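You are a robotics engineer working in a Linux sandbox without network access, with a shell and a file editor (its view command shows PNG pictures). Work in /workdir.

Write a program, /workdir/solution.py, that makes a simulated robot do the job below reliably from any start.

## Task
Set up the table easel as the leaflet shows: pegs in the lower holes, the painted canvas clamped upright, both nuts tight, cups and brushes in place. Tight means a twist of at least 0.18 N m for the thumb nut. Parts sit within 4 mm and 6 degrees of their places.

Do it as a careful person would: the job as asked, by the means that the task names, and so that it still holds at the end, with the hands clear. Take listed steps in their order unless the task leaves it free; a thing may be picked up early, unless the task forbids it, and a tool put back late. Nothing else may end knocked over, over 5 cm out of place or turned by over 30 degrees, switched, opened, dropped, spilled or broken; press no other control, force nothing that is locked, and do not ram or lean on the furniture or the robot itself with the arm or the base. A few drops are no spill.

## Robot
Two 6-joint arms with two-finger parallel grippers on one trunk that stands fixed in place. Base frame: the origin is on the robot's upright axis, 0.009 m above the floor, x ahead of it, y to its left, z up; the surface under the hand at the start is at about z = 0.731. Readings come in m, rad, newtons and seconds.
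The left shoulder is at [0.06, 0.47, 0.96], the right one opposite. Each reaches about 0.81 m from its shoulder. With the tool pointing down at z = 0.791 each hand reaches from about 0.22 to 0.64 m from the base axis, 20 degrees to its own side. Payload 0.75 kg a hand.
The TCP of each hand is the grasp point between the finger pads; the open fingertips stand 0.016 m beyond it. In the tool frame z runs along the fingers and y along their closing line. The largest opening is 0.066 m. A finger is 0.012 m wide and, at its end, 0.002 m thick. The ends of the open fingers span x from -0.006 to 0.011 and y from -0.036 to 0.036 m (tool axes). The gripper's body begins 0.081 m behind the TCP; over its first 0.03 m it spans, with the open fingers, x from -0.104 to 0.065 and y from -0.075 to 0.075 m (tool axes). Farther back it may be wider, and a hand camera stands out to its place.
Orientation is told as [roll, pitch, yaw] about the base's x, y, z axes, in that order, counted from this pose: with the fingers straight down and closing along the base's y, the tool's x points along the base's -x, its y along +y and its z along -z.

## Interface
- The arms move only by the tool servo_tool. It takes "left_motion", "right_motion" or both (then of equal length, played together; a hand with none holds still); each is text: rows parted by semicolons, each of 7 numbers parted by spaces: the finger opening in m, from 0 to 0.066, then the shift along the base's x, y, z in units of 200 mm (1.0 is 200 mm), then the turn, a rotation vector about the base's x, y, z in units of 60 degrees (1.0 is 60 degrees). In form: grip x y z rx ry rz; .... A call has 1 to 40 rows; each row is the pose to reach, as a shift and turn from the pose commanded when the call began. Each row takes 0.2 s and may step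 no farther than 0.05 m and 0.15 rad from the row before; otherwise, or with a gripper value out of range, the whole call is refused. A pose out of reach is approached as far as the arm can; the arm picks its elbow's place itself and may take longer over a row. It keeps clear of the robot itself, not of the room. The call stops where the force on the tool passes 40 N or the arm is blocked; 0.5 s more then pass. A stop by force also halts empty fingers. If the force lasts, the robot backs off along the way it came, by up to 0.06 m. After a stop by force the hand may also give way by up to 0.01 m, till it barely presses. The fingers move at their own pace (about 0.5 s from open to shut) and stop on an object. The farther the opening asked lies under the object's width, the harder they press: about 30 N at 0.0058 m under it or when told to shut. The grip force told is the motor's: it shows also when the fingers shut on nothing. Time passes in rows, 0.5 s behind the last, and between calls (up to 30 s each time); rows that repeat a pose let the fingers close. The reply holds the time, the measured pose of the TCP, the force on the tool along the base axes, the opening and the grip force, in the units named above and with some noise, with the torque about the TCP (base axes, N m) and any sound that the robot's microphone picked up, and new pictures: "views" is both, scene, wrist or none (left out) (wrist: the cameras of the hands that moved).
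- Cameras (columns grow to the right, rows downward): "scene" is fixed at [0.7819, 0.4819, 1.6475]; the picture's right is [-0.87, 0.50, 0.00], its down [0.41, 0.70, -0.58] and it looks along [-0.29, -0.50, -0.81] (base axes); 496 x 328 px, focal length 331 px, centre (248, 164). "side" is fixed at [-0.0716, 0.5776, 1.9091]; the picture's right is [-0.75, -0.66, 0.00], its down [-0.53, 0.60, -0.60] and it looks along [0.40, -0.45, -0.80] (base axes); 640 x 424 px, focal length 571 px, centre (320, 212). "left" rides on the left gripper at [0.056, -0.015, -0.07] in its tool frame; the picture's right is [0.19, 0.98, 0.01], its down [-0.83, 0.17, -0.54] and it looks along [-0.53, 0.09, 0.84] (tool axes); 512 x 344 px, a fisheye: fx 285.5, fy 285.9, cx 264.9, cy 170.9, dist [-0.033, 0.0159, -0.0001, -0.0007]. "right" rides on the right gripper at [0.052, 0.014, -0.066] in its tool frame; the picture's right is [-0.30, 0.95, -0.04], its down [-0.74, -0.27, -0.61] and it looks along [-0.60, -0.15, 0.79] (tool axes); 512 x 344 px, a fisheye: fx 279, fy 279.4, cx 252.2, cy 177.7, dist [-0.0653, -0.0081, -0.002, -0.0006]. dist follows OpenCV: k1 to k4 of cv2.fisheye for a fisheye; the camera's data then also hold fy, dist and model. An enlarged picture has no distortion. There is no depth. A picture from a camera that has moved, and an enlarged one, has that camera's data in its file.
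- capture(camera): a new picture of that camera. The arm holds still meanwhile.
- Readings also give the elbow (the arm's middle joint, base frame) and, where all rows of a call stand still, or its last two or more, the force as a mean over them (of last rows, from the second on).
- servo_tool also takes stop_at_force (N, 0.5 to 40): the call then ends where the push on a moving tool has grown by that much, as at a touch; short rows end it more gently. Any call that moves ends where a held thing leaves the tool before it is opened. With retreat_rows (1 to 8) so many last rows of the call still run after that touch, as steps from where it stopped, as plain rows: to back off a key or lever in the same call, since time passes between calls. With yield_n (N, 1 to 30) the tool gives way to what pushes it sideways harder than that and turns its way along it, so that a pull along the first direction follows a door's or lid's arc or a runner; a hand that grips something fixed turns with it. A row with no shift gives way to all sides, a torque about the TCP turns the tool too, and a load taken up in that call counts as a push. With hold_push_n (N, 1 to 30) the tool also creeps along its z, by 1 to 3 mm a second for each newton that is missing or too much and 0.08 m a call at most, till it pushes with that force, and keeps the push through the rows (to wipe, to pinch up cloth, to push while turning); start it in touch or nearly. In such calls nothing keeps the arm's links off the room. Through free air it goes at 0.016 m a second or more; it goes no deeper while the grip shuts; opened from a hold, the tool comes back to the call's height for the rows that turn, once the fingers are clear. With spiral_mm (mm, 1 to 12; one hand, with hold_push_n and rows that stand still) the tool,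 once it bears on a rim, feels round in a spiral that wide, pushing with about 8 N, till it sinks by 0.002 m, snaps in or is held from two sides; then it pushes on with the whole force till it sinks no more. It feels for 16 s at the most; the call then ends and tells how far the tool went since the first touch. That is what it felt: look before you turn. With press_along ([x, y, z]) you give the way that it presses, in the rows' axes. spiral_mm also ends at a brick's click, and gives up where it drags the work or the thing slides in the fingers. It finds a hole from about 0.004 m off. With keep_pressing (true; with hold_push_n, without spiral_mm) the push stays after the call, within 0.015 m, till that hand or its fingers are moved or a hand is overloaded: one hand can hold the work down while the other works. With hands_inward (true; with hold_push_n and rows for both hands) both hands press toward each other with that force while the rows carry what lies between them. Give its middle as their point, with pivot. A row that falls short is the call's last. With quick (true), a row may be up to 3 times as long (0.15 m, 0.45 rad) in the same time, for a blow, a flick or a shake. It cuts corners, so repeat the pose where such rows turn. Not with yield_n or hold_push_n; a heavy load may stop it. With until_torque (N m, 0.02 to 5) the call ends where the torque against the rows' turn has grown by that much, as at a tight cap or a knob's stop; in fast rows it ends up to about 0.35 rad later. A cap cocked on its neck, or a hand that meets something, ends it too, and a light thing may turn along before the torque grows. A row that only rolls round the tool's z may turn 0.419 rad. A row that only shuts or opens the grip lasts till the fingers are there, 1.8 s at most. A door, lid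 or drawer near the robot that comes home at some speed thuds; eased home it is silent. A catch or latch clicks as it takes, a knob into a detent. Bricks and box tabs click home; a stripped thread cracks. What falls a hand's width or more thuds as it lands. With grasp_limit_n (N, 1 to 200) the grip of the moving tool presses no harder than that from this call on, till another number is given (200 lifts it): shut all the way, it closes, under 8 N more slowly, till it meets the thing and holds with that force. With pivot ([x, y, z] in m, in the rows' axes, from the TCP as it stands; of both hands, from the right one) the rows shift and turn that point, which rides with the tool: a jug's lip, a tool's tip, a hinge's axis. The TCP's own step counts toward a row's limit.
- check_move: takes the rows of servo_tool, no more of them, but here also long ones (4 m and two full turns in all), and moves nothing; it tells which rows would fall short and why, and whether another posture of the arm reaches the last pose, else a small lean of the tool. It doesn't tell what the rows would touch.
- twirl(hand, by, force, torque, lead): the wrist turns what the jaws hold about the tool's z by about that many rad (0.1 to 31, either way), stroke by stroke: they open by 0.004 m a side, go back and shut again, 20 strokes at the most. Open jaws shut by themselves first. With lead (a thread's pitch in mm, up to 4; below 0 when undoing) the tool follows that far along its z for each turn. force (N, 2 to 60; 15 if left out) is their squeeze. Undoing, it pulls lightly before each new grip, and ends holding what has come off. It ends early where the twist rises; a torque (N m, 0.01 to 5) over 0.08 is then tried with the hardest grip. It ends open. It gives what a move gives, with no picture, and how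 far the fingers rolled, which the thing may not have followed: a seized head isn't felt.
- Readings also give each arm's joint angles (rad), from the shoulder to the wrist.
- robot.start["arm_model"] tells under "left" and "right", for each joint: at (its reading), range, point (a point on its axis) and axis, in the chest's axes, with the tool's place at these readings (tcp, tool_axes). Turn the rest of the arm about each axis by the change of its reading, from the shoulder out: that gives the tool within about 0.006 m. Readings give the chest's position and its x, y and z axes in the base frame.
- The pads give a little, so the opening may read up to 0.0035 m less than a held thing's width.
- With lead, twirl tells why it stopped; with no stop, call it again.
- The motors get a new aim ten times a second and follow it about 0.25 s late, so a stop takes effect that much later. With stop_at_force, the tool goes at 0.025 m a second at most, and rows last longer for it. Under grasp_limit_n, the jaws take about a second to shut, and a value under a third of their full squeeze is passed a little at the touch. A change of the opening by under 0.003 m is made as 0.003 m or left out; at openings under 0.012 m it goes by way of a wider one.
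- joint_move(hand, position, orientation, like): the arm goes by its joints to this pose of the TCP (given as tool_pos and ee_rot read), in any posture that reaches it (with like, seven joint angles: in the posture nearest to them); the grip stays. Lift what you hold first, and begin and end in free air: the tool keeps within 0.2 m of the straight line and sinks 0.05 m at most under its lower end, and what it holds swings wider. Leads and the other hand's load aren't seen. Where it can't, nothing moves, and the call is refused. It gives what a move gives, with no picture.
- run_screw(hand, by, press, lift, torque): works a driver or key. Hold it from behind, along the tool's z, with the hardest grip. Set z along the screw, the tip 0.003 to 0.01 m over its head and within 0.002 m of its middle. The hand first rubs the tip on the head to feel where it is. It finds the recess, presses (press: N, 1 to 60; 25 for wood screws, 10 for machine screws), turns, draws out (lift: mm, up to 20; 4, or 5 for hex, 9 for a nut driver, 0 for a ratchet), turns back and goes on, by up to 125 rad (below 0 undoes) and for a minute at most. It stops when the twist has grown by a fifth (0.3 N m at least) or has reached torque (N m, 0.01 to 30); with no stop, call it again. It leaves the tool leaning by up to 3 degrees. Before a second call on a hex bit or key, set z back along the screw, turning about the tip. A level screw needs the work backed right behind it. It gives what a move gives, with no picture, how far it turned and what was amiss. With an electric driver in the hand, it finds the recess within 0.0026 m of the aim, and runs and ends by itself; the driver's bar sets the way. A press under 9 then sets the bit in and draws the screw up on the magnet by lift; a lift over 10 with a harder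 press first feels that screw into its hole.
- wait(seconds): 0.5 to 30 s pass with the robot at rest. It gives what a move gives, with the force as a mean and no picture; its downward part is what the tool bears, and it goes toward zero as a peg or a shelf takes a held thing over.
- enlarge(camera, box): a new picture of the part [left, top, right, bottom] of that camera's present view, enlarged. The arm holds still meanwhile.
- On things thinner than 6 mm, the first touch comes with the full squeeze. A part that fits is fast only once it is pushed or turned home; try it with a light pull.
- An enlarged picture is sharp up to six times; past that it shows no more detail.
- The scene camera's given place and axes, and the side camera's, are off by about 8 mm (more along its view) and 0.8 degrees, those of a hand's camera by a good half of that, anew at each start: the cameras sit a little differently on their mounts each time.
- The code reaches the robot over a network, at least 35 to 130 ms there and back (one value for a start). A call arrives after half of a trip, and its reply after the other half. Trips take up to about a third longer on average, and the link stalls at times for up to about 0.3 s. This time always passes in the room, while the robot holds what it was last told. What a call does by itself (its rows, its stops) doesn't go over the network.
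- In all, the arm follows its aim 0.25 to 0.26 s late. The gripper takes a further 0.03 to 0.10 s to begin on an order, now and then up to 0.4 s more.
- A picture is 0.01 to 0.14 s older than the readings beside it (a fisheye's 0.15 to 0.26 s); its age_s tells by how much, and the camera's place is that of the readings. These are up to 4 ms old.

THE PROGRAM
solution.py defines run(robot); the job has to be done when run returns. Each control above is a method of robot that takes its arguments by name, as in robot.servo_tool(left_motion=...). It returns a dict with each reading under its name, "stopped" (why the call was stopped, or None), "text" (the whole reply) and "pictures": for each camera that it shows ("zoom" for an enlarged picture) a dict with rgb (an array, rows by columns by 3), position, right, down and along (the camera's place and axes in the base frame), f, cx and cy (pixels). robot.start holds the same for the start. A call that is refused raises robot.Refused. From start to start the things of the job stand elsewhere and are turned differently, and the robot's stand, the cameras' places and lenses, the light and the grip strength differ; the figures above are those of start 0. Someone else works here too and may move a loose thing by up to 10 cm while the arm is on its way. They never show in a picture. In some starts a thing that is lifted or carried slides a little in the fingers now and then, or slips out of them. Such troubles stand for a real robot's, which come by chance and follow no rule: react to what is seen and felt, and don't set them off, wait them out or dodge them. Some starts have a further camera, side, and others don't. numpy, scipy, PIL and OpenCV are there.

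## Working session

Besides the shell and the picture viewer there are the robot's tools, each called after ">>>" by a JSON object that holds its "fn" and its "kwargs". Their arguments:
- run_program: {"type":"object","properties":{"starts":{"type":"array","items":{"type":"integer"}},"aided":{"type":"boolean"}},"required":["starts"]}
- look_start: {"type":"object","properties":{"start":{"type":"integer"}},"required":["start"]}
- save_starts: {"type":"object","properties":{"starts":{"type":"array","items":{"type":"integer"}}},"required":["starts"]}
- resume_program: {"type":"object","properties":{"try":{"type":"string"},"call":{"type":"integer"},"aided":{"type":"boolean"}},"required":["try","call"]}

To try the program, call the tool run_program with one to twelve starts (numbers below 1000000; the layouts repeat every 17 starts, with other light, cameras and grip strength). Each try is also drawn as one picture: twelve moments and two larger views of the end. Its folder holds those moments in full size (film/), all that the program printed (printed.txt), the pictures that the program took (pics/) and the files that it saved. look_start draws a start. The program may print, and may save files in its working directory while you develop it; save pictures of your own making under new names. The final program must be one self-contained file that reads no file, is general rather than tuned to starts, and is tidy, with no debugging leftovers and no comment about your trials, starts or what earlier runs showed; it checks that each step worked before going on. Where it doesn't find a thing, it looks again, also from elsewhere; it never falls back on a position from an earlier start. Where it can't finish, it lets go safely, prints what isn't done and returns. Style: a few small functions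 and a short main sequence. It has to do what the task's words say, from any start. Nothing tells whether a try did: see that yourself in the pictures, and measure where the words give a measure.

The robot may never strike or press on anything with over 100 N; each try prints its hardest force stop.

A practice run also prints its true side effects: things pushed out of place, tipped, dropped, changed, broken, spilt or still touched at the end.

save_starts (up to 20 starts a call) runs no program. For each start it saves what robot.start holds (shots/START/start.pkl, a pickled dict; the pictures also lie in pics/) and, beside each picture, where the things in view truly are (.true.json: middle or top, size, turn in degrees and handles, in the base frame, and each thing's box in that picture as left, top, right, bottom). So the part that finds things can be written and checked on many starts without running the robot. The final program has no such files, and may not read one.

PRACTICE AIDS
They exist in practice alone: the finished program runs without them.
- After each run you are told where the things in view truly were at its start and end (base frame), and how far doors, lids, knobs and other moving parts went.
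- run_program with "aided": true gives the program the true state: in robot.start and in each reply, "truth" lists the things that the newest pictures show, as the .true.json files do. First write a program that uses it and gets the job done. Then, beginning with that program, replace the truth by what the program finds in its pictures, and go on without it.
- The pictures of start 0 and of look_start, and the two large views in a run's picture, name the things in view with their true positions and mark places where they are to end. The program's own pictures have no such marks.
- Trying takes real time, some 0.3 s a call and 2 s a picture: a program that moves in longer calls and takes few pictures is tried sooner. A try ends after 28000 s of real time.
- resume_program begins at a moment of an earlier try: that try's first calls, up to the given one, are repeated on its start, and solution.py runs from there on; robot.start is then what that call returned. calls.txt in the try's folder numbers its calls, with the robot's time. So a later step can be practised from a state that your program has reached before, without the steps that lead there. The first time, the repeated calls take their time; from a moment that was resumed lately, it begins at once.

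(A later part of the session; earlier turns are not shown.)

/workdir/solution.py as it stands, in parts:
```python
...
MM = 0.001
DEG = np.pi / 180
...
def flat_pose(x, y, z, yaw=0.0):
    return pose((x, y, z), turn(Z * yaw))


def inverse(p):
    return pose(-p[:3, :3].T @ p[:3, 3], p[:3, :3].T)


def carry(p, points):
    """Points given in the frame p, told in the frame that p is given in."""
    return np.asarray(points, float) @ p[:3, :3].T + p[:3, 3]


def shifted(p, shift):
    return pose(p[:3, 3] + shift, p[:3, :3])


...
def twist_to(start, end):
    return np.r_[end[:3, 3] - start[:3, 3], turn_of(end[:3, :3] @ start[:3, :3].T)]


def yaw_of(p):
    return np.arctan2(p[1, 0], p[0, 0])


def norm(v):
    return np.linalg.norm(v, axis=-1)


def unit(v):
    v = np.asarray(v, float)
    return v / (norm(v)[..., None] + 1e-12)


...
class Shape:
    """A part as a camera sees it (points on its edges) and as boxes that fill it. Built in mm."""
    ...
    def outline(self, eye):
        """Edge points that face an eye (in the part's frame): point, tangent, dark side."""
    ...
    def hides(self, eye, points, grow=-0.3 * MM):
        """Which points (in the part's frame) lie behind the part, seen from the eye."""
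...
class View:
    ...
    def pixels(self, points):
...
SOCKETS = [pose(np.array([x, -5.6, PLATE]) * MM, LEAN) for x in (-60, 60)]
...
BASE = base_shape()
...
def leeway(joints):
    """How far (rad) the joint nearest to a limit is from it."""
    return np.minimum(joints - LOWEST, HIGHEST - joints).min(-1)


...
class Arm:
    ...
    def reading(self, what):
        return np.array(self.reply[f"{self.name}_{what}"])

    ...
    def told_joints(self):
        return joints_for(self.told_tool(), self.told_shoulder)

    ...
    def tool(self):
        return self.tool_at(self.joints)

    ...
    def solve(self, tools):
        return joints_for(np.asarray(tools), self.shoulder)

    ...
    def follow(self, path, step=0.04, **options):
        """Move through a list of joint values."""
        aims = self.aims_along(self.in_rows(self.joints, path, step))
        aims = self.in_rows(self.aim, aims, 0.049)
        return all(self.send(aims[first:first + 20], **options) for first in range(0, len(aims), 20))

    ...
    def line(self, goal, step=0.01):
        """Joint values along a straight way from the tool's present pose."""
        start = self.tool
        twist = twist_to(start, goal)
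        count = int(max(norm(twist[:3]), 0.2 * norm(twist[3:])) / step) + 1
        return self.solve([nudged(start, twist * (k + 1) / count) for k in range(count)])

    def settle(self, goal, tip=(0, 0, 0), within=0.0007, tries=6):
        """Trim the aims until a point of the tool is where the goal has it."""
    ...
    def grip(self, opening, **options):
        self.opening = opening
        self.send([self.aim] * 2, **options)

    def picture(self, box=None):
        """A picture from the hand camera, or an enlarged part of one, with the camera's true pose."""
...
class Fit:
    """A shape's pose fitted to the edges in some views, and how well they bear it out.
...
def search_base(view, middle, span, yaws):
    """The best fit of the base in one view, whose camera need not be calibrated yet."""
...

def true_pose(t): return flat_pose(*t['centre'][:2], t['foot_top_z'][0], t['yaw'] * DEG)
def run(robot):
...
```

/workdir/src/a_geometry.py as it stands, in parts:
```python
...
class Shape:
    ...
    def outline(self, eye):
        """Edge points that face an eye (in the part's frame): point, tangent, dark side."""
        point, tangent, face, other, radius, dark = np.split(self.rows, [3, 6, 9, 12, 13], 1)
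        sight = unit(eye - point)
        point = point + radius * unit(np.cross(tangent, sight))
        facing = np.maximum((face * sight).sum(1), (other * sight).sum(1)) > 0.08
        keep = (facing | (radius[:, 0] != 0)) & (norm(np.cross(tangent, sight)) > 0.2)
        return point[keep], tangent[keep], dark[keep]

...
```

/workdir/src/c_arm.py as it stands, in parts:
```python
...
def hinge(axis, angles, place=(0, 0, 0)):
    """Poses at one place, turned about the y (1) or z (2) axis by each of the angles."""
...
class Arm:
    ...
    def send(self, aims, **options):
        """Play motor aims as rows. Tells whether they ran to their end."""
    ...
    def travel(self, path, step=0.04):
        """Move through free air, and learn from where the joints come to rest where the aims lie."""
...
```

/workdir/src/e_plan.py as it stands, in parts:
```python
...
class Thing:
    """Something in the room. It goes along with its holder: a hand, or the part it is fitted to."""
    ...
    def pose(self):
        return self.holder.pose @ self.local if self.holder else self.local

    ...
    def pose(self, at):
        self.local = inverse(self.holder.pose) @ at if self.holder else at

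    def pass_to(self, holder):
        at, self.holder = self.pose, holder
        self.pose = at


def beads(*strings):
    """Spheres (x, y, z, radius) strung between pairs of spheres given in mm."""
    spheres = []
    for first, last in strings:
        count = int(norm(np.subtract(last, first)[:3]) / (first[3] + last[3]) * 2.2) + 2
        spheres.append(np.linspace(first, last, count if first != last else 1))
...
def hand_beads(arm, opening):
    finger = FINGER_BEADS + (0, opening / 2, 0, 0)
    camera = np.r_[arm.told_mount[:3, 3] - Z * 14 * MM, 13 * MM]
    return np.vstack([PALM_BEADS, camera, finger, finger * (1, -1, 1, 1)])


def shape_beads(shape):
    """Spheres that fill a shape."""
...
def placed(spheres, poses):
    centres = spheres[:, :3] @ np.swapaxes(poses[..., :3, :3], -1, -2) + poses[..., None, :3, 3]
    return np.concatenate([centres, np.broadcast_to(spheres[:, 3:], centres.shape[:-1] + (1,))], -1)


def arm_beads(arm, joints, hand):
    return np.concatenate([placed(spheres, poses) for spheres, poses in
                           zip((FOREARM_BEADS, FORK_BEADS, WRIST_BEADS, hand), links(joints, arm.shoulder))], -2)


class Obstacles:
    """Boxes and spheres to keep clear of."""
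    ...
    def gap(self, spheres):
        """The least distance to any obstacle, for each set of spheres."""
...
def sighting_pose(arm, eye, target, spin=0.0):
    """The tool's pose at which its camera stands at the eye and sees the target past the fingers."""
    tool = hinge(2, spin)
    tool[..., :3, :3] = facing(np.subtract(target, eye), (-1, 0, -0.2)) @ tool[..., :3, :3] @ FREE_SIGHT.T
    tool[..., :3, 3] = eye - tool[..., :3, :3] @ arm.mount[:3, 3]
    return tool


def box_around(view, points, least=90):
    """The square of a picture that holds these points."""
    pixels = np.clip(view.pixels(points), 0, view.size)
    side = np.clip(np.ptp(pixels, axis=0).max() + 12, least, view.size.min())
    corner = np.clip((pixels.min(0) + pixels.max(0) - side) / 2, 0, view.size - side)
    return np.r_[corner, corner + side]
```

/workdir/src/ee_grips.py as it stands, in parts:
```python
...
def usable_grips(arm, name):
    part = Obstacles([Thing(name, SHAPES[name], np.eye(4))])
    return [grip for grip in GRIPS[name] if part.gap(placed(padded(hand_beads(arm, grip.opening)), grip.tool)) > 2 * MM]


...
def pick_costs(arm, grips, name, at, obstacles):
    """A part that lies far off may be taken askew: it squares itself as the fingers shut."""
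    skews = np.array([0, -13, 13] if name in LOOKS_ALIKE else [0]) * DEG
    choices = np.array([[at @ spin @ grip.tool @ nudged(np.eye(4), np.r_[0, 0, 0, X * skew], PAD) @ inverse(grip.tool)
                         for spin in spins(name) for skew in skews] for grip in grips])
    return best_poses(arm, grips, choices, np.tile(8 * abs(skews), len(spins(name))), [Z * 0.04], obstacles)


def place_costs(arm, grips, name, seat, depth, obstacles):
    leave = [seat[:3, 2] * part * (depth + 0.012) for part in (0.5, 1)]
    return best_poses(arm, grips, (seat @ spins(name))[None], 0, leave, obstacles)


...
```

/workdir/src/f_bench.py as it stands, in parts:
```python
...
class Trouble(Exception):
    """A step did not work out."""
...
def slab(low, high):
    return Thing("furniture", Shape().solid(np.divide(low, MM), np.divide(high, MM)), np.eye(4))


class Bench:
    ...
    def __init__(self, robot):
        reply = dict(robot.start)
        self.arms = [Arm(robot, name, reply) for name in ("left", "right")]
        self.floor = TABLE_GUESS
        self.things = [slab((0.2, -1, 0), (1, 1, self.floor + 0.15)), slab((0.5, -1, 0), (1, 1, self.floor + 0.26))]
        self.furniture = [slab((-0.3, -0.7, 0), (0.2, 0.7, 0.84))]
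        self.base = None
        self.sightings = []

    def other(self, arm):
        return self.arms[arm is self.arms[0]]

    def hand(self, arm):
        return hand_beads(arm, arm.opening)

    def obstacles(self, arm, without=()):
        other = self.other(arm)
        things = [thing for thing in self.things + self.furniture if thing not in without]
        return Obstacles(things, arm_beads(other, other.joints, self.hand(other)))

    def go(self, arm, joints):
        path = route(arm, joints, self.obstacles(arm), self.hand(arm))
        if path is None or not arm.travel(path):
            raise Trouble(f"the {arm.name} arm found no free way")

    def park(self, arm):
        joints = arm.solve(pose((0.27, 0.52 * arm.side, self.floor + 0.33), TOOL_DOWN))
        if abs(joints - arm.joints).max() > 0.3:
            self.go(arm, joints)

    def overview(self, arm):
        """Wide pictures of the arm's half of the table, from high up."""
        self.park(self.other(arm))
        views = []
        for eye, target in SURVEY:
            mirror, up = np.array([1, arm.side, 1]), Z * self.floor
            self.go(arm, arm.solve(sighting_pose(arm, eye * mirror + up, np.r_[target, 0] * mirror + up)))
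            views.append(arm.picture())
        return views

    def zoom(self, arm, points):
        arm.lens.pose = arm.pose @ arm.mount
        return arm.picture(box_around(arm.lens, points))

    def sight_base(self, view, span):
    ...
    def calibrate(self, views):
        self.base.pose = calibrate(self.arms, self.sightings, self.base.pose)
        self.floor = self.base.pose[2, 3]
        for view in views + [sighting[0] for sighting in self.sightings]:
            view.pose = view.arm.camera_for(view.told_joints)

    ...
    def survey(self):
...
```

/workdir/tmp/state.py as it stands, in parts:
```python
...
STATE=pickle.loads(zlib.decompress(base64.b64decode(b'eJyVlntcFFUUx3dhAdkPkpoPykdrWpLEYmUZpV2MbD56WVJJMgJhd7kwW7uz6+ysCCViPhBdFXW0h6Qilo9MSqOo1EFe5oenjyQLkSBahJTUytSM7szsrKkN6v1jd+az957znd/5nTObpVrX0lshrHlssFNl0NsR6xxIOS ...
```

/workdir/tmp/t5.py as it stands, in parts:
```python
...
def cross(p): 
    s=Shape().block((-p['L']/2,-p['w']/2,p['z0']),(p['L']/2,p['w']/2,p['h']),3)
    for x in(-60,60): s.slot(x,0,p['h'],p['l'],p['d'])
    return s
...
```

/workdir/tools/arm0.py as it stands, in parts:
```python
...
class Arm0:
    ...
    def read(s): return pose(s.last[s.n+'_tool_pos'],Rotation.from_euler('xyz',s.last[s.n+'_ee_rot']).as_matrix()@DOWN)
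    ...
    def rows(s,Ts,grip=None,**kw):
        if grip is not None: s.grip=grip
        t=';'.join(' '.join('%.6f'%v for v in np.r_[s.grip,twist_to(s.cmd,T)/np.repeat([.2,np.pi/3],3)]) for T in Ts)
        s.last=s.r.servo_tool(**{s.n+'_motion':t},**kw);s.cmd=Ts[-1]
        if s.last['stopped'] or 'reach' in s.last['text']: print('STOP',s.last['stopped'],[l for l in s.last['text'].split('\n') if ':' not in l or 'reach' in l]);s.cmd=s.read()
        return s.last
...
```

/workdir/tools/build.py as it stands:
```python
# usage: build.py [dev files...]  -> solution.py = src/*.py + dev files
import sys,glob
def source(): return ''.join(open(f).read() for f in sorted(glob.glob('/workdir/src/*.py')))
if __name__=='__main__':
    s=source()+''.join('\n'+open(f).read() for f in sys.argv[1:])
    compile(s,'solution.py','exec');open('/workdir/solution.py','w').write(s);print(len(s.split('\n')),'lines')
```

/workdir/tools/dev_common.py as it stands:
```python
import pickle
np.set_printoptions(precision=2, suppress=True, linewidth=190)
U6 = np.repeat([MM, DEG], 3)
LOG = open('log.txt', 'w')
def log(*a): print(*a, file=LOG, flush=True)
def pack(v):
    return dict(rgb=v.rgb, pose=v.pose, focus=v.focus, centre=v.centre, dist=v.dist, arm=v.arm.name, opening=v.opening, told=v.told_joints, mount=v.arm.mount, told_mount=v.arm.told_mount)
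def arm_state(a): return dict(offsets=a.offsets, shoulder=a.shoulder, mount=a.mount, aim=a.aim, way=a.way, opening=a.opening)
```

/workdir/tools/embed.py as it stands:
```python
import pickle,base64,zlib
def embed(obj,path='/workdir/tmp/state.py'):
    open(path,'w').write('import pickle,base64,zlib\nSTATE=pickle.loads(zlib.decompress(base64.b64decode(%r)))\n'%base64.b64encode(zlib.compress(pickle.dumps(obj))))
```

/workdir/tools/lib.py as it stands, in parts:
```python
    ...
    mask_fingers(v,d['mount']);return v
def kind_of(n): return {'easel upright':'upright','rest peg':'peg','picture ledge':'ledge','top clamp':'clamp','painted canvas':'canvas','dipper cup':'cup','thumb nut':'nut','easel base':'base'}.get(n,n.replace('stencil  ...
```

```bash
cd /workdir && python - <<'E'
p='src/f_bench.py'; s=open(p).read()
s=s.replace('''        self.sightings = []

    def other''','''        self.sightings = []
        self.chance = np.random.default_rng(0)

    def other''')
s=s.replace('''        return hand_beads(arm, arm.opening)

    def obstacles(self, arm, without=()):
        other = self.other(arm)
        things = [thing for thing in self.things + self.furniture if thing not in without]
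        return Obstacles(things, arm_beads(other, other.joints, self.hand(other)))
''','''        """Spheres that fill the hand and what it holds."""
        loads = [placed(shape_beads(thing.shape), thing.local) for thing in self.things if thing.holder is arm]
        return np.vstack([hand_beads(arm, arm.opening)] + loads)

    def body(self, arm):
        return arm_beads(arm, arm.joints, hand_beads(arm, arm.reading("width")))

    def obstacles(self, arm):
        return Obstacles([thing for thing in self.things if thing.holder is not arm] + self.furniture, self.body(self.other(arm)))

    def round_about(self, part):
        return Obstacles([thing for thing in self.things if thing is not part] + self.furniture)
''')
s=s.replace('''        return arm.picture(box_around(arm.lens, points))
''','''        view = arm.picture(box_around(arm.lens, points))
        for sphere in self.body(self.other(arm)):
            radius = 1.2 * view.focus[0] * sphere[3] / norm(sphere[:3] - view.pose[:3, 3])
            cv2.circle(view.free, np.clip(view.pixels(sphere[:3]), -9999, 9999).astype(int).tolist(), int(radius), 0, -1)
        return view

    def look(self, arm, points, subjects=(), earlier=()):
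        """An enlarged picture of some points, from a place with a free sight that differs from the earlier views'."""
        target, count = points.mean(0), 4000
        outward = unit(self.chance.normal(size=(count, 3)) + 0.8 * Z)
        eyes = target + outward * (self.chance.uniform(0.13, 0.22, (count, 1)) + 0.4 * norm(np.ptp(points, axis=0)))
        joints = arm.solve(sighting_pose(arm, eyes, target, self.chance.uniform(-np.pi, np.pi, count)))
        cost = norm((joints - arm.joints) * (1, 1, 1, 0.4, 0.5, 0.3)) + 8 * np.maximum(0.4 - outward[:, 2], 0)
        for view in earlier:
            cost += 4 * (outward @ unit(view.pose[:3, 3] - target)) ** 4
        near = np.flatnonzero(leeway(joints) > 0.08)
        near = near[cost[near].argsort()[:500]]
        near = near[self.obstacles(arm).gap(arm_beads(arm, joints[near], self.hand(arm))) > 0.025][:120]
        if not len(near):
            raise Trouble(f"the {arm.name} camera has no place to look from")
        rays = points[:, None] + np.geomspace(0.06, 1, 16)[:, None] * (eyes[near, None, None] - points[:, None])
        covers = Obstacles([thing for thing in self.things if thing not in subjects] + self.furniture, self.body(self.other(arm)))
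        hidden = (covers.gap(np.insert(rays, 3, 0, -1)) < 2 * MM).mean(1)
        self.go(arm, joints[near[(cost[near] + 6 * hidden).argmin()]])
        return self.zoom(arm, points)

    def refit(self, thing, views, spread, about=None, reach=5 * MM):
        """Fit a thing anew in some views, with the other things as what may hide it."""
        covers = [(other.shape, other.pose) for other in self.things
                  if other is not thing and norm(other.pose[:3, 3] - thing.pose[:3, 3]) < 0.3]
        return Fit(views, thing.shape, thing.pose, spread, about, covers, reach)
''')
s=s.replace("self.floor = self.base.pose[2, 3]","self.floor = self.base.pose[2, 3] - FEET * MM")
open(p,'w').write(s)
p='src/e_plan.py'; s=open(p).read()
s=s.replace('''        self.pose = at

''','''        self.pose = at

    def corners(self, margin=0.006):
        signs = np.array([(x, y, z) for x in (-1, 1) for y in (-1, 1) for z in (-1, 1)])
        points = np.vstack([carry(middle, signs * half) for middle, half, _ in self.shape.boxes])
        return carry(self.pose, np.where(signs < 0, points.min(0) - margin, points.max(0) + margin))

''',1)
open(p,'w').write(s)
E
cat > tools/dev_setup.py <<'E'
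def true_pose(t): return flat_pose(*t['centre'][:2], t['foot_top_z'][0], t['yaw'] * DEG)
def kind_of(n): return {'easel upright':'upright','rest peg':'peg','picture ledge':'ledge','top clamp':'clamp','painted canvas':'canvas','dipper cup':'cup','thumb nut':'nut','easel base':'base'}.get(n,n.replace('stencil ',''))
class Counted:
    def __init__(s, robot, n=0): s.robot, s.n, s.start, s.talk = robot, n, robot.start, False
    def __getattr__(s, k):
        f = getattr(s.robot, k)
        if k == 'Refused': return f
        def call(**kw):
            s.n += 1; r = f(**kw)
            if r.get('stopped') or s.talk or 'sound' in r['text'].lower() or 'heard' in r['text'].lower(): log('CALL', s.n, k, r['text'][:r['text'].find('time_s')][:500], [(a, b) for a, b in r.items() if not a.startswith(('left_', 'right_', 'chest', 'pic', 'text', 'truth'))])
            return r
        return call
def resumed(robot):
    R = Counted(robot, STATE['call'])
    R.start = dict(robot.start, pictures={n: R.capture(camera=n)['pictures'][n] for n in ('left', 'right')})
    R.start.update({k: v for k, v in R.wait(seconds=.5).items() if k != 'pictures'})
    b = MAIN(R)
    for a, s in zip(b.arms, STATE['arms']): a.__dict__.update(s)
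    if 'things' in STATE:
        load_state(b, STATE)
    else:
        tr = STATE['truth']; W = shifted(STATE['base'], -Z * FEET * MM) @ inverse(true_pose(tr[0]))
        b.base = Thing('base', BASE, STATE['base']); b.floor = b.base.pose[2, 3] - FEET * MM
        b.things = [b.base] + [Thing(kind_of(t['name']), SHAPES[kind_of(t['name'])], W @ true_pose(t)) for t in tr[1:]]
        b.furniture += [slab((0.2, -1, 0), (1, 1, b.floor)), slab((max(t.pose[0, 3] for t in b.things if t.name == 'upright') + .05, -.2, 0), (1, .2, 1.02))]
    return b
def load_state(b, S):
    mk = lambda n, boxes, local: Thing(n, BASE if n == 'base' else SHAPES[n] if n in SHAPES else shape_of(boxes), local)
    b.things = [mk(n, bx, l) for n, bx, l, h in S['things']]; b.furniture = [mk(n, bx, l) for n, bx, l in S['furniture']]
    for t, (n, bx, l, h) in zip(b.things, S['things']): t.holder = None if h is None else (b.arms + b.things)[h]
    b.base = b.things[0]; b.floor = S['floor']; b.__dict__.update(S.get('more', {}))
def shape_of(boxes): s = Shape(); s.boxes = boxes; return s
def save(b, tag):
    R = b.arms[0].robot
    pickle.dump(dict(call=R.n, arms=[arm_state(a) for a in b.arms], floor=b.floor, things=[(t.name, t.shape.boxes, t.local, (b.arms + b.things).index(t.holder) if t.holder else None) for t in b.things], furniture=[(t.name, t.shape.boxes, t.local) for t in b.furniture], more={k: getattr(b, k) for k in ('done',) if hasattr(b, k)}), open(f'state_{tag}.pkl', 'wb'))
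    log('STATE', tag, 'call', R.n, 'time', b.arms[0].reply['time_s'])
SHOTS = [0]
def show(views, items, tag):
    ims = []
    for v in views:
        im = v.rgb[..., ::-1].copy(); im[v.free == 0] = im[v.free == 0] * .8 + (40, 0, 0)
        for sh, T in items:
            eye = carry(inverse(T), v.pose[:3, 3]); p, t, d = sh.outline(eye); p = p[~sh.hides(eye, p)]
            for u in v.pixels(carry(T, p)):
                if abs(u).max() < 3000: cv2.circle(im, tuple((u * 4).round().astype(int).tolist()), 3, (0, 255, 0), -1, cv2.LINE_AA, 2)
        ims.append(cv2.resize(im, (im.shape[1] * 440 // im.shape[0], 440), interpolation=cv2.INTER_AREA))
    SHOTS[0] += 1; cv2.imwrite(f'v{SHOTS[0]:03d}_{tag}.jpg'.replace(' ', ''), np.hstack(ims))
E
cat > tools/resume.py <<'E'
# usage: resume.py TRYDIR tag devfile...   builds solution.py for resuming
import sys,pickle,subprocess,glob
sys.path.insert(0,'/workdir/tools')
from embed import embed
d=glob.glob(f'/workdir/runs/{sys.argv[1]}*')[0]
if sys.argv[2]=='survey':
    S=pickle.load(open(d+'/survey.pkl','rb')); S={k:S[k] for k in('base','arms','truth')}; S['call']=85
else: S=pickle.load(open(f'{d}/state_{sys.argv[2]}.pkl','rb'))
embed(S); subprocess.run(['python','/workdir/tools/build.py','tools/dev_common.py','tmp/state.py','tools/dev_setup.py']+sys.argv[3:]); print('try',d.split('/')[-1],'call',S['call'])
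E
cat > tmp/e1.py <<'E'
MAIN = Bench
FREE = [0.005] * 3 + [0.06] * 3
def st(a, tag, ref=None):
    log(tag, 't', a.reply['time_s'], 'F', a.reading('wrist_force'), 'w', a.reading('width') / MM, 'g', a.reading('grasp_force'), '' if ref is None else twist_to(ref, a.pose) / U6, 'dq', (a.aim - a.told_joints()) * 1000)
def cube(c, r): return np.array(c) + np.vstack([np.eye(3), -np.eye(3)]) * r
def measure(b, th, views, tag, spread=FREE, about=None, reach=5 * MM):
    f = b.refit(th, views, spread, about, reach); log(tag, th.name, 'moved', twist_to(th.pose, f.pose) / U6, 'sup', round(f.support, 2), f.count, 'doubt', f.doubt / U6); show(views, [(th.shape, f.pose)], tag); th.pose = f.pose; return f
def two(b, arm, pts, subj, earlier=()):
    v = list(earlier); v.append(b.look(arm, pts, subj, v)); v.append(b.look(arm, pts, subj, v)); return v
def find_base(b, arm):
    v = b.look(arm, b.base.corners(0.02), [b.base]); f = b.refit(b.base, [v], [.005, .005, 1e-4, 1e-4, 1e-4, .03])
    if f.support < .6:
        g = search_base(v, b.base.pose[:3, 3], .12, yaw_of(b.base.pose) + np.arange(-20, 21, 2) * DEG); log('base searched', twist_to(b.base.pose, g.pose) / U6)
        b.base.pose = flat_pose(*g.pose[:2, 3], b.base.pose[2, 3], yaw_of(g.pose))
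    measure(b, b.base, [v], 'base', [.005, .005, 1e-4, 1e-4, 1e-4, .03])
def pick(b, arm, th, seat, depth, only=lambda g: True, limit=200):
    b.park(b.other(arm))
    measure(b, th, two(b, arm, th.corners(), [th]), 'inspect', [.005] * 3 + [.03, .03, .15])
    G = [g for g in usable_grips(arm, th.name) if only(g)]; ob = b.round_about(th)
    c1, p1 = pick_costs(arm, G, th.name, th.pose, ob); c2, p2 = place_costs(arm, G, th.name, seat, depth, ob)
    i = (c1 + c2 + [g.cost for g in G]).argmin(); g = G[i]; log('grip', c1[i], c2[i], g.tool[:3, 3] / MM, g.tool[:3, 2], g.tool[:3, 1])
    th.pose = p1[i]; T = th.pose @ g.tool; arm.opening = g.opening
    b.go(arm, arm.solve(T @ STAND_OFF)); st(arm, 'standoff', T @ STAND_OFF); arm.settle(T @ STAND_OFF, within=.0015, tries=2)
    arm.follow(arm.line(shifted(T, Z * .001)), 0.01); st(arm, 'at', T); arm.settle(T, tries=3); st(arm, 'settled', T)
    arm.grip(0, grasp_limit_n=limit); st(arm, 'shut', T); arm.grip(0); st(arm, 'shut', T); th.pass_to(arm); th.local = inverse(g.tool)
    arm.follow(arm.line(shifted(T, Z * .045)), .01); st(arm, 'lifted', T)
    return inverse(b.base.pose) @ p2[i]
E
cat > tmp/e2.py <<'E'
def run(robot):
    b = resumed(robot); L, R = b.arms
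    th = [t for t in b.things if t.name == 'upright'][1]
    rel = pick(b, R, th, b.base.pose @ SOCKETS[1], .038)
    find_base(b, L)
    goal = lambda h: b.base.pose @ rel @ pose(Z * h) @ inverse(th.local)
    b.go(R, R.solve(goal(.052))); st(R, 'hover', goal(.052))
    v = two(b, L, cube(carry(b.base.pose @ rel, (0, 0, .07)), .055), [th, b.base], [R.picture()])
    measure(b, th, v, 'inhand', about=R.pose); measure(b, b.base, v[1:], 'base', [.003, .003, .001, 1e-4, 1e-4, .01])
    log('rel', rel); save(b, 'hover')
E
python tools/resume.py 013_start0 survey tmp/e1.py tmp/e2.py; tail -3 runs/013_start0/calls.txt | cut -c1-200; sed -n 83,90p runs/014_start0/calls.txt | cut -c1-150
```

```text
1209 lines
try 013_start0 call 85
83 139.2 s servo_tool
84 140.2 s wait
85 140.3 s enlarge
83 139.2 s servo_tool
84 140.2 s wait
85 140.3 s enlarge
86 140.3 s capture
87 140.4 s capture
88 141.5 s wait
89 145.4 s servo_tool
90 146.4 s wait
```

>>> {"fn": "resume_program", "kwargs": {"try": "013_start0", "call": 85}}

```text
start 0: the program ran to its end; ended at 181 s after 32 calls; force stops 0; side effects: easel post1 is still touched; picture: runs/015_start0/film.png
truly, at the start (base frame, m): easel base middle [0.469, -0.031, 0.768], turned -83.0 degrees; easel upright middle [0.635, 0.056, 0.854], turned 87.0 degrees; rest peg middle [0.364, -0.325, 0.754], turned -155.0 degrees; easel upright middle [0.603, -0.083, 0.854], turned 98.0 degrees; rest peg middle [0.355, 0.012, 0.754], turned 116.0 degrees; cross rail middle [0.375, 0.284, 0.744], turned 65.0 degrees; picture ledge middle [0.467, 0.24, 0.747], turned 76.0 degrees; top clamp middle [0.567, 0.263, 0.747], turned -106.0 degrees; head rail middle [0.663, 0.224, 0.743], turned -98.0 degrees; painted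 canvas middle [0.623, -0.319, 0.787], turned 87.0 degrees; dipper cup middle [0.415, -0.284, 0.756], turned 107.0 degrees; dipper cup middle [0.499, -0.517, 0.75], turned -92.0 degrees; blue stencil brush middle [0.53, -0.293, 0.797], turned -135.0 degrees; green stencil brush middle [0.514, -0.401, 0.792], turned -108.0 degrees; yellow stencil brush middle [0.503, -0.238, 0.787], turned -61.0 degrees; thumb nut middle [0.336, -0.142, 0.744], turned -28.0 degrees
truly, at the end (base frame, m): easel base middle [0.469, -0.031, 0.768], turned -83.0 degrees; easel upright middle [0.635, 0.056, 0.854], turned 87.0 degrees; rest peg middle [0.364, -0.325, 0.754], turned -155.0 degrees; easel upright middle [0.5, -0.088, 0.929], turned 98.0 degrees; rest peg middle [0.355, 0.012, 0.754], turned 116.0 degrees; cross rail middle [0.375, 0.284, 0.744], turned 65.0 degrees; picture ledge middle [0.467, 0.24, 0.747], turned 76.0 degrees; top clamp middle [0.567, 0.263, 0.747], turned -106.0 degrees; head rail middle [0.663, 0.224, 0.743], turned -98.0 degrees; painted canvas middle [0.623, -0.319, 0.787], turned 87.0 degrees; dipper cup middle [0.415, -0.284, 0.756], turned 107.0 degrees; dipper cup middle [0.499, -0.517, 0.75], turned -92.0 degrees; blue stencil brush middle [0.53, -0.293, 0.797], turned -135.0 degrees; green stencil brush middle [0.514, -0.401, 0.792], turned -108.0 degrees; yellow stencil brush middle [0.503, -0.238, 0.787], turned -61.0 degrees; thumb nut middle [0.336, -0.142, 0.744], turned -28.0 degrees
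```

```bash
cd /workdir && cat runs/015_start0/log.txt; cat > tools/stack.py <<'E'
# stack.py out.png width files... : vertical stack
import sys,cv2,numpy as np
W=int(sys.argv[1]); rows=[[]]; 
for f in sys.argv[2:]:
    im=cv2.imread(f); k=float(__import__('os').environ.get('K',1)); im=cv2.resize(im,None,fx=k,fy=k,interpolation=cv2.INTER_AREA)
    cv2.putText(im,f.split('/')[-1][:-4],(3,14),0,.5,(0,255,255),1)
    if sum(i.shape[1] for i in rows[-1])+im.shape[1]>W and rows[-1]: rows.append([])
    rows[-1].append(im[:,:W])
out=[]
for r in rows:
    h=max(i.shape[0] for i in r); x=np.hstack([np.pad(i,((0,h-i.shape[0]),(0,0),(0,0))) for i in r]); out.append(np.pad(x,((0,0),(0,W-x.shape[1]),(0,0))))
cv2.imwrite('/workdir/tmp/m.png',np.vstack(out))
E
python tools/stack.py 1540 runs/015_start0/v00[123]*.jpg
```

```text
inspect upright moved [ 0.48 -0.73 -1.13 -0.03 -0.14 -1.47] sup 0.87 1076 doubt [0.09 0.12 0.1  0.05 0.04 0.39]
grip 0.40389555678320865 0.2634831629722283 [ 0.    8.66 79.81] [ 0.   -0.74 -0.67] [1. 0. 0.]
standoff t 159.1 F [ 0.5  1.8 -0.3] w 33.9 g 0.0 [-0.01 -0.88 -5.36  0.28  0.77  0.12] dq [ -3.   -11.96   0.     3.    -5.     3.  ]
at t 162.1 F [-2.1 -2.9  1.5] w 33.9 g 0.0 [ 1.32  1.08  2.57 -0.13 -0.2   0.41] dq [-2.18 -7.2  -7.22 -0.03 -3.3   9.35]
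settled t 163.6 F [-2.9 -3.2  0.7] w 33.9 g 0.1 [-0.3  -0.22 -0.57 -0.02  0.2  -0.01] dq [ -2.58  -7.95 -10.35   6.45  -4.49   2.69]
shut t 164.8 F [-1.  -0.9  1.3] w 16.799999999999997 g 29.9 [-0.29 -0.11 -0.46  0.05  0.21 -0.03] dq [ -2.55  -7.79 -10.2    5.65  -4.18   2.19]
shut t 165.8 F [-2.3 -1.4  1.2] w 16.799999999999997 g 29.6 [-0.29 -0.11 -0.46  0.05  0.21 -0.03] dq [ -2.55  -7.79 -10.2    5.65  -4.18   2.19]
lifted t 167.3 F [ 0.7  1.3 -2.4] w 16.799999999999997 g 30.5 [-0.49 -0.81 43.57 -0.55  0.09  0.45] dq [ -2.24 -34.29 -18.79   2.92   3.03   7.9 ]
base base moved [ 0.14 -0.07  0.04 -0.   -0.   -0.05] sup 0.94 813 doubt [0.08 0.09 0.09 0.01 0.01 0.05]
hover t 173.3 F [ 2.9  3.7 -1.7] w 16.799999999999997 g 30.3 [-0.2  -0.54  2.04 -0.37 -0.37  0.33] dq [  3.   -31.53   0.     3.    -5.    -3.  ]
inhand upright moved [-0.05 -0.1   0.85 -0.22  0.03 -1.54] sup 0.83 421 doubt [0.18 0.07 0.15 0.25 0.11 0.23]
base base moved [ 0.11  1.13  0.33 -0.    0.   -0.07] sup 0.9 461 doubt [0.26 0.17 0.19 0.01 0.01 0.09]
rel [[-1.   -0.   -0.    0.06]
 [ 0.   -0.98  0.17 -0.01]
 [-0.    0.17  0.98  0.02]
 [ 0.    0.    0.    1.  ]]
STATE hover call 117 time 181.3
```

View /workdir/tmp/m.png

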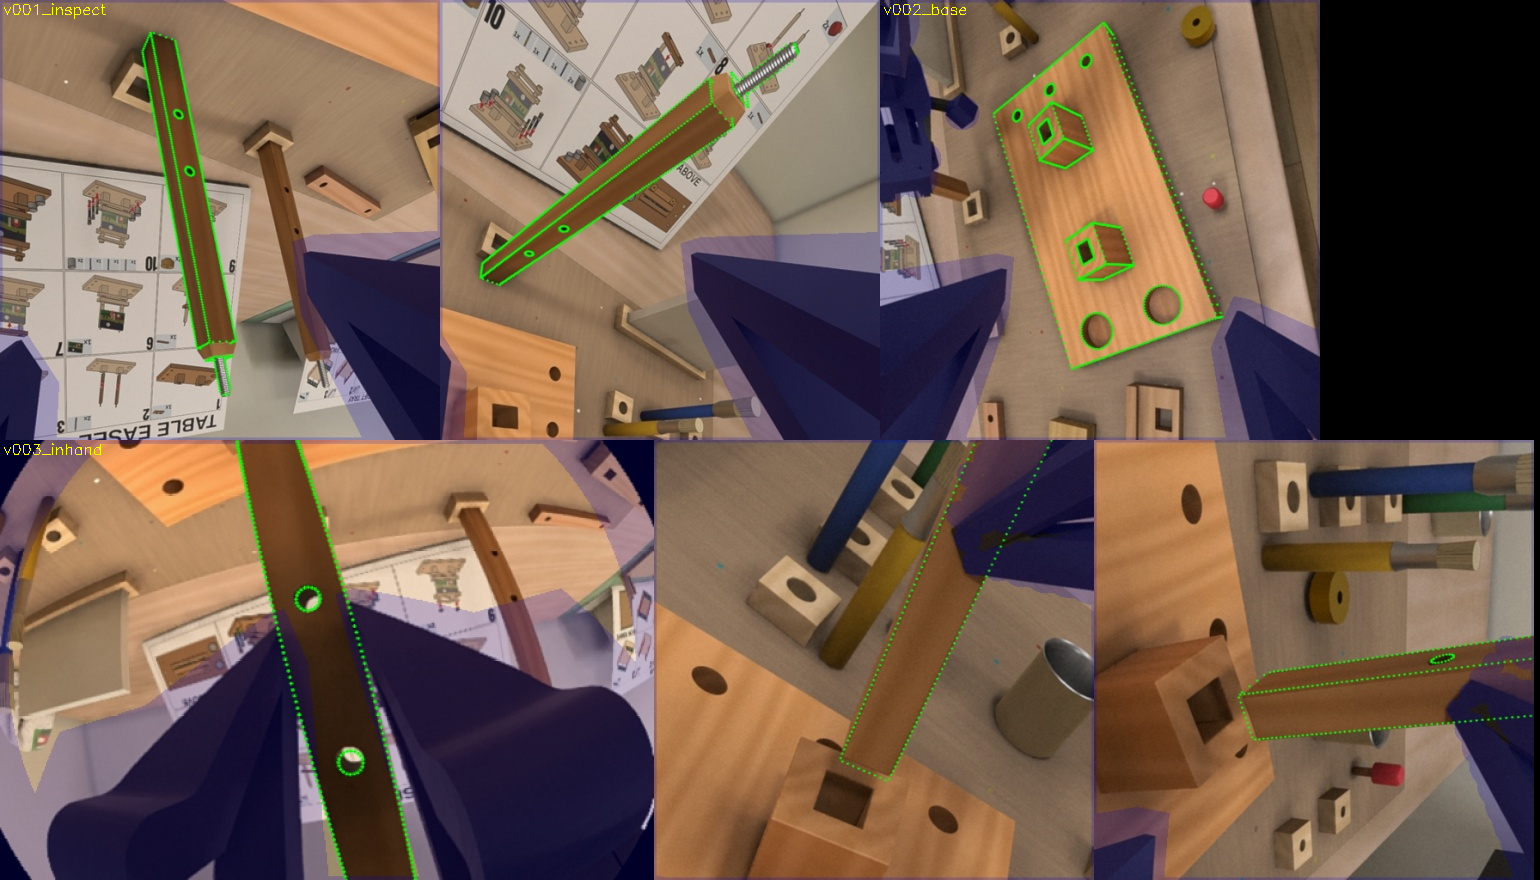

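```bash
cd /workdir && python - <<'E'
p='src/a_geometry.py'; s=open(p).read()
s=s.replace('''        facing = np.maximum((face * sight).sum(1), (other * sight).sum(1)) > 0.08
        keep = (facing | (radius[:, 0] != 0)) & (norm(np.cross(tangent, sight)) > 0.2)''','''        less, more = np.sort([(face * sight).sum(1), (other * sight).sum(1)], 0)
        keep = ((less > 0.15) | (less * more < 0) | (radius[:, 0] != 0)) & (norm(np.cross(tangent, sight)) > 0.2)''')
open(p,'w').write(s)
E
cat > tmp/e2.py <<'E'
def run(robot):
    b = resumed(robot); L, R = b.arms
    th = [t for t in b.things if t.holder is R][0]
    rel = SOCKETS[1] @ hinge(2, np.pi)
    goal = lambda h: b.base.pose @ rel @ pose(Z * h) @ inverse(th.local)
    tip = th.local[:3, 3]
    def s(tag): log(tag, 'foot', twist_to(np.eye(4), inverse(b.base.pose @ rel) @ th.pose) / U6, 'F', R.reading('wrist_force'), 'T', R.reading('ft_torque'), 'dq', (R.aim - R.told_joints()) * 1000); D.append((R.aim.copy(), R.told_joints(), R.reading('wrist_force'), R.reading('ft_torque')))
    D = []
    v = two(b, L, cube(carry(b.base.pose @ rel, (0, 0, .055)), .04), [th, b.base], [R.picture()])
    measure(b, th, v, 'inhand', about=R.pose); measure(b, b.base, v[1:], 'base', [.003, .003, .001, 1e-4, 1e-4, .01])
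    for x in v[1:]:
        f = b.refit(b.base, [x], [.002, .002, 1e-4, 1e-4, 1e-4, .002]); log(' single base', twist_to(b.base.pose, f.pose) / U6)
    f = b.refit(th, v[1:], FREE); log('without own', twist_to(th.pose, f.pose) / U6)
    R.follow(R.line(goal(.041)), .005); s('low'); R.settle(goal(.041), tip, .0003); s('settled')
    for h in (39, 37, 35, 33, 30, 27, 24):
        R.follow([R.solve(goal(h * MM))], .002); s(h)
    show([b.zoom(L, cube(carry(b.base.pose @ rel, (0, 0, .045)), .03))], [], 'push')
    R.robot.talk = True
    R.send([R.aim] * 3, hold_push_n=10, spiral_mm=3, press_along=list(-(b.base.pose @ rel)[:3, 2])); s('spiral'); log(R.reply['text'])
    R.robot.talk = False
    v = [b.zoom(L, cube(carry(b.base.pose @ rel, (0, 0, .06)), .06)), R.picture()]
    measure(b, th, v, 'inhand', about=R.pose); s('after')
    pickle.dump(D, open('D.pkl', 'wb'))
E
python tools/resume.py 015 hover tmp/e1.py tmp/e2.py
```

```text
1222 lines
try 015_start0 call 117
```

>>> {"fn": "resume_program", "kwargs": {"try": "015_start0", "call": 117}}

```text
start 0: the program ran to its end; ended at 216 s after 32 calls; force stops 0; side effects: easel post1 is still touched; picture: runs/016_start0/film.png
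truly, at the start (base frame, m): easel base middle [0.469, -0.031, 0.768], turned -83.0 degrees; easel upright middle [0.635, 0.056, 0.854], turned 87.0 degrees; rest peg middle [0.364, -0.325, 0.754], turned -155.0 degrees; easel upright middle [0.603, -0.083, 0.854], turned 98.0 degrees; rest peg middle [0.355, 0.012, 0.754], turned 116.0 degrees; cross rail middle [0.375, 0.284, 0.744], turned 65.0 degrees; picture ledge middle [0.467, 0.24, 0.747], turned 76.0 degrees; top clamp middle [0.567, 0.263, 0.747], turned -106.0 degrees; head rail middle [0.663, 0.224, 0.743], turned -98.0 degrees; painted canvas middle [0.623, -0.319, 0.787], turned 87.0 degrees; dipper cup middle [0.415, -0.284, 0.756], turned 107.0 degrees; dipper cup middle [0.499, -0.517, 0.75], turned -92.0 degrees; blue stencil brush middle [0.53, -0.293, 0.797], turned -135.0 degrees; green stencil brush middle [0.514, -0.401, 0.792], turned -108.0 degrees; yellow stencil brush middle [0.503, -0.238, 0.787], turned -61.0 degrees; thumb nut middle [0.336, -0.142, 0.744], turned -28.0 degrees
truly, at the end (base frame, m): easel base middle [0.469, -0.031, 0.768], turned -83.0 degrees; easel upright middle [0.635, 0.056, 0.854], turned 87.0 degrees; rest peg middle [0.364, -0.325, 0.754], turned -155.0 degrees; easel upright middle [0.492, -0.088, 0.877], turned 98.0 degrees; rest peg middle [0.355, 0.012, 0.754], turned 116.0 degrees; cross rail middle [0.375, 0.284, 0.744], turned 65.0 degrees; picture ledge middle [0.467, 0.24, 0.747], turned 76.0 degrees; top clamp middle [0.567, 0.263, 0.747], turned -106.0 degrees; head rail middle [0.663, 0.224, 0.743], turned -98.0 degrees; painted canvas middle [0.623, -0.319, 0.787], turned 87.0 degrees; dipper cup middle [0.415, -0.284, 0.756], turned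 107.0 degrees; dipper cup middle [0.499, -0.517, 0.75], turned -92.0 degrees; blue stencil brush middle [0.53, -0.293, 0.797], turned -135.0 degrees; green stencil brush middle [0.514, -0.401, 0.792], turned -108.0 degrees; yellow stencil brush middle [0.503, -0.238, 0.787], turned -61.0 degrees; thumb nut middle [0.336, -0.142, 0.744], turned -28.0 degrees
```

```bash
cd /workdir && cat runs/016_start0/log.txt; python tools/stack.py 1540 runs/016_start0/v00[234]*.jpg
```

```text
inhand upright moved [ 0.62 -0.24  0.57 -0.07  0.05  0.79] sup 0.79 386 doubt [0.17 0.09 0.14 0.21 0.16 0.21]
base base moved [ 0.06 -1.76  0.02 -0.    0.    0.38] sup 0.65 417 doubt [0.1  0.16 0.08 0.01 0.01 0.15]
 single base [ 0.52  2.7  -0.01 -0.   -0.   -0.03]
 single base [-0.04  0.02  0.02 -0.   -0.    0.  ]
without own [-0.08 -0.14 -0.08  0.39 -0.07  1.45]
low foot [ 0.1  -0.22 41.57 -0.01 -0.02  0.04] F [1.1 0.7 0.6] T [-0.05  0.04 -0.06] dq [-2.48 -4.98  1.36 -4.87 -5.25  5.82]
settled foot [-1.39  0.09 38.82  0.11  0.15 -0.08] F [ 0.8  0.3 -1.5] T [-0.05  0.03 -0.07] dq [  4.91 -28.85 -12.42   1.59  -2.27   0.45]
39 foot [-0.1  -0.96 40.25 -0.04 -0.09 -0.09] F [ 0.2 -0.1 -0.7] T [ 0.   -0.04  0.  ] dq [  4.63 -29.64  -7.6   -5.58  -6.88   5.7 ]
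37 foot [ 1.12 -1.3  37.62 -0.1  -0.22  0.23] F [-0.6  0.4  2. ] T [-0.12  0.04 -0.02] dq [ 4.89 -6.6   3.01 -5.65  0.59  7.14]
35 foot [ 1.15 -1.34 37.58 -0.36 -0.01  0.18] F [-0.6 -0.9  3.6] T [-0.04  0.17 -0.01] dq [ 2.46 -4.52  4.53  0.9   1.21  3.71]
33 foot [ 1.19 -1.33 37.46 -0.42  0.04  0.25] F [-1.2 -0.3  4.7] T [-0.18  0.17 -0.11] dq [ 2.02 -3.01  6.39  3.31 -6.33  9.08]
30 foot [ 1.52 -2.31 37.16 -0.74 -0.05  0.33] F [-0.5 -0.1  7.6] T [-0.15  0.15 -0.05] dq [ 1.84  1.4   7.39  1.86 -6.62  8.14]
27 foot [ 1.59 -3.46 37.32 -1.01 -0.05  0.43] F [-0.6 -0.8  9.5] T [-0.19  0.08 -0.06] dq [ 2.24  4.65 10.4   2.64 -7.74 12.26]
24 foot [ 1.41 -5.08 36.85 -1.49 -0.27  0.62] F [-0.1 -1.   9.5] T [-0.12  0.05  0.  ] dq [ 6.15  9.55  5.96 13.15  1.94  6.1 ]
CALL 145 servo_tool  [('stopped', 'stopped in row 3 (right hand): it sank and bears again, or is held from two sides; the commanded pose is now the measured one'), ('time_s', 213.8), ("right joints allow a turn about the tool's z of", [1.571, -4.363]), ('the right tool went since the first touch', [-0.0084, -0.0018, -0.033]), ('stopped in row 3 (right hand)', 'it sank and bears again, or is held from two sides; the commanded pose is now the measured one')]
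spiral foot [ 1.27 -2.81  2.48 -1.77 -0.61 -0.08] F [-0.5 -1.6  3.4] T [ 0.17 -0.04 -0.01] dq [  0.   -18.02  -7.     0.    -2.     0.  ]
time_s: 213.8
left_tool_pos: [0.4183, 0.0277, 0.856]
left_ee_rot: [-1.136, 0.421, 0.532]
left_wrist_force: [1.2, -0.4, 0.5]
left_mean force: [1.9, -1.69, -1.72]
left_ft_torque: [0.07, -0.02, -0.01]
left_width: 0.0661
left_grasp_force: 0.2
left_joint angles: [0.738, 0.606, 0.0, 1.892, 2.342, 0.649, -0.627]
left_elbow: [0.2229, 0.3219, 1.1733]
right_tool_pos: [0.4852, -0.0925, 0.8407]
right_ee_rot: [-0.066, -0.714, 0.194]
right_wrist_force: [-0.5, -1.6, 3.4]
right_mean force: [0.35, -0.06, 6.56]
right_ft_torque: [0.17, -0.04, -0.01]
right_width: 0.0168
right_grasp_force: 30.4
right_joint angles: [0.892, 0.634, 0.0, 1.559, -0.935, 0.623, 1.415]
right_elbow: [0.2021, -0.2939, 1.1662]
right joints allow a turn about the tool's z of: [1.571, -4.363]
the right tool went since the first touch: [-0.0084, -0.0018, -0.033]
chest position: [-0.0001, 0.0, 0.96]
chest axes: [[1.0, 0.0, 0.0001], [0.0, 1.0, 0.0], [-0.0001, 0.0, 1.0]]
stopped in row 3 (right hand): it sank and bears again, or is held from two sides; the commanded pose is now the measured one
inhand upright moved [-2.72 -0.79  0.38 -1.05  1.91 -0.47] sup 0.83 179 doubt [0.19 0.14 0.19 0.66 0.25 0.61]
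after foot [ 0.78  0.14  2.35  0.27  0.08 -0.68] F [-0.1 -1.3  3.2] T [0.14 0.   0.06] dq [ -0.03 -17.64  -7.73   0.4   -1.81  -0.52]
```

View /workdir/tmp/m.png

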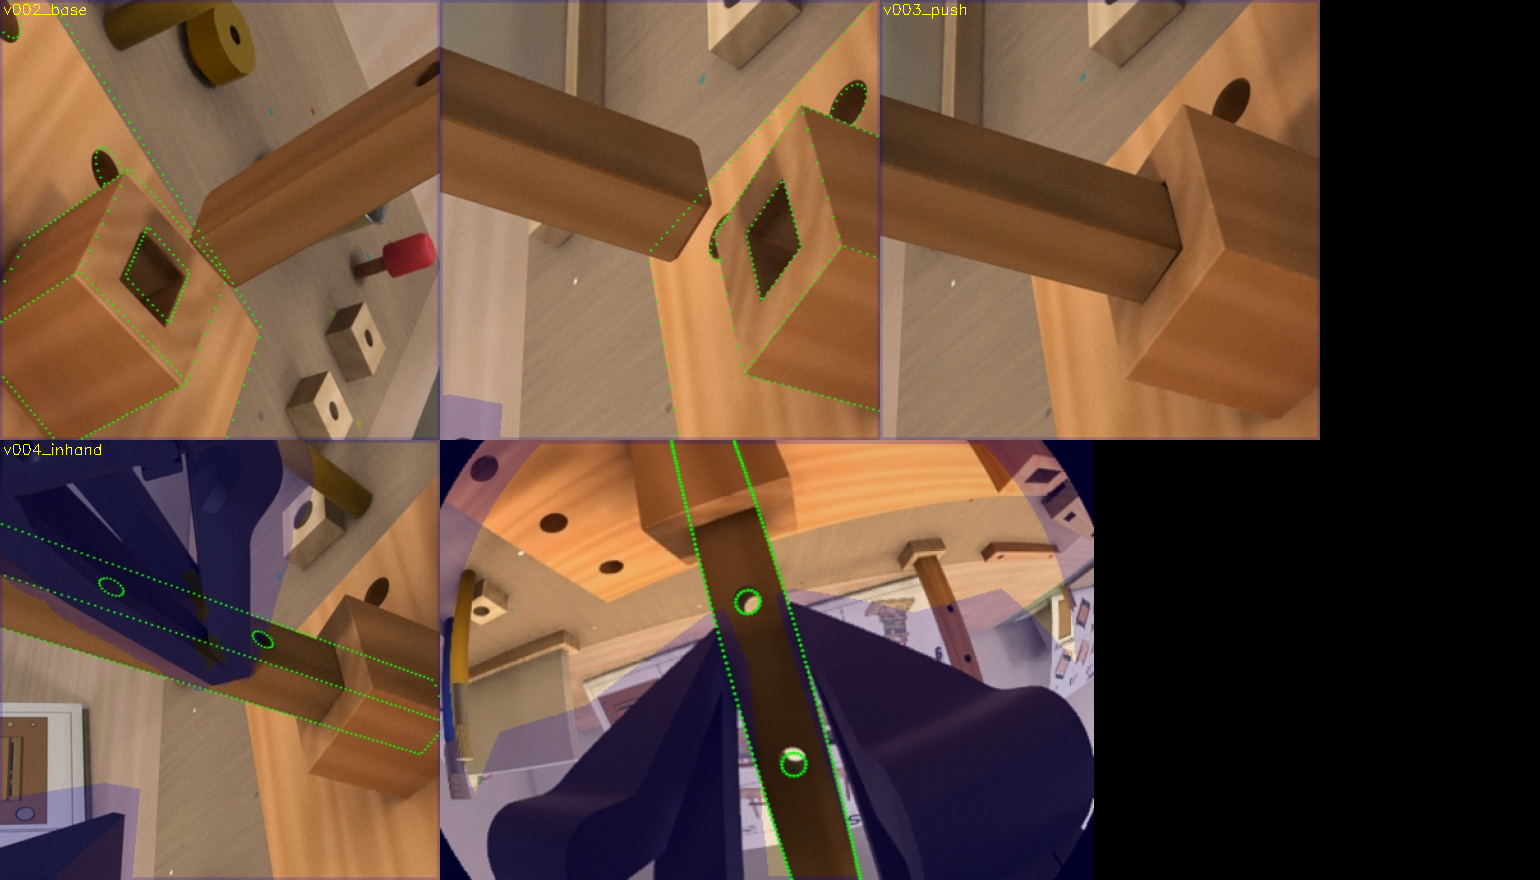

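```bash
cd /workdir && cat > tmp/e2.py <<'E'
def run(robot):
    b = resumed(robot); out = []; chance = b.chance
    for arm in b.arms:
        b.park(b.other(arm)); target = carry(b.base.pose, (0, 0, .03)); n = 20000
        o = unit(chance.normal(size=(n, 3)) + .5 * Z); tg = target + np.outer(chance.uniform(-.07, .07, n), b.base.pose[:3, 0])
        J = arm.solve(sighting_pose(arm, tg + o * chance.uniform(.19, .3, (n, 1)), tg, chance.uniform(-np.pi, np.pi, n)))
        J = J[(leeway(J) > .08) & (o[:, 2] > .3)][:3000]; J = J[b.obstacles(arm).gap(arm_beads(arm, J, b.hand(arm))) > .03]
        ch = [arm.joints]; w = (2, 2, 2, 1, 1.5, .5)
        for _ in range(36): ch.append(J[cdist(J * w, np.array(ch) * w).min(1).argmax()])
        ch = ch[1:]
        while ch:
            q = ch.pop(int(np.argmin([abs(c - arm.joints).max() for c in ch])))
            try: b.go(arm, q)
            except Trouble as e: log(e, q); continue
            for rep in range(2 if len(ch) % 4 == 0 else 1):
                if rep: w0 = arm.way.copy(); arm.travel([q + .035 * w0, q])
                v = b.zoom(arm, b.base.corners())
                out.append(dict(v=pack(v), dq=arm.aim - arm.told_joints(), way=arm.way.copy(), F=arm.reply.get(arm.name + '_mean force'), T=arm.reading('ft_torque'), ja=arm.reading('joint angles'), chest=(arm.reply['chest position'], arm.reply['chest axes'])))
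    pickle.dump(dict(out=out, base=b.base.pose), open('cal.pkl', 'wb'))
E
python tools/resume.py 013_start0 survey tmp/e1.py tmp/e2.py; sed -n 1,12p tools/calib_geo.py | cut -c1-200
```

```text
1218 lines
try 013_start0 call 85
# offline: joint fit of shape parameters and per-picture poses
import sys,pickle;sys.path[:0]=['/workdir/src','/workdir/tools']
from a_geometry import *
np.set_printoptions(precision=4,suppress=True,linewidth=170)
def darkmask(v,th=45):
    m=(cv2.GaussianBlur(v.rgb,(0,0),1.5).max(2)<th).astype(np.uint8)
    n,lab,st,_=cv2.connectedComponentsWithStats(m)
    H,W=m.shape;out=np.zeros_like(m)
    for i in range(1,n):
        x,y,w,h,a=st[i]
        if a>300 and (x==0 or y==0 or x+w==W or y+h==H): out[lab==i]=1
    v.free=1-cv2.dilate(out,np.ones((13,13),np.uint8));v.free[:3]=0;v.free[-3:]=0;v.free[:,:3]=0;v.free[:,-3:]=0
```

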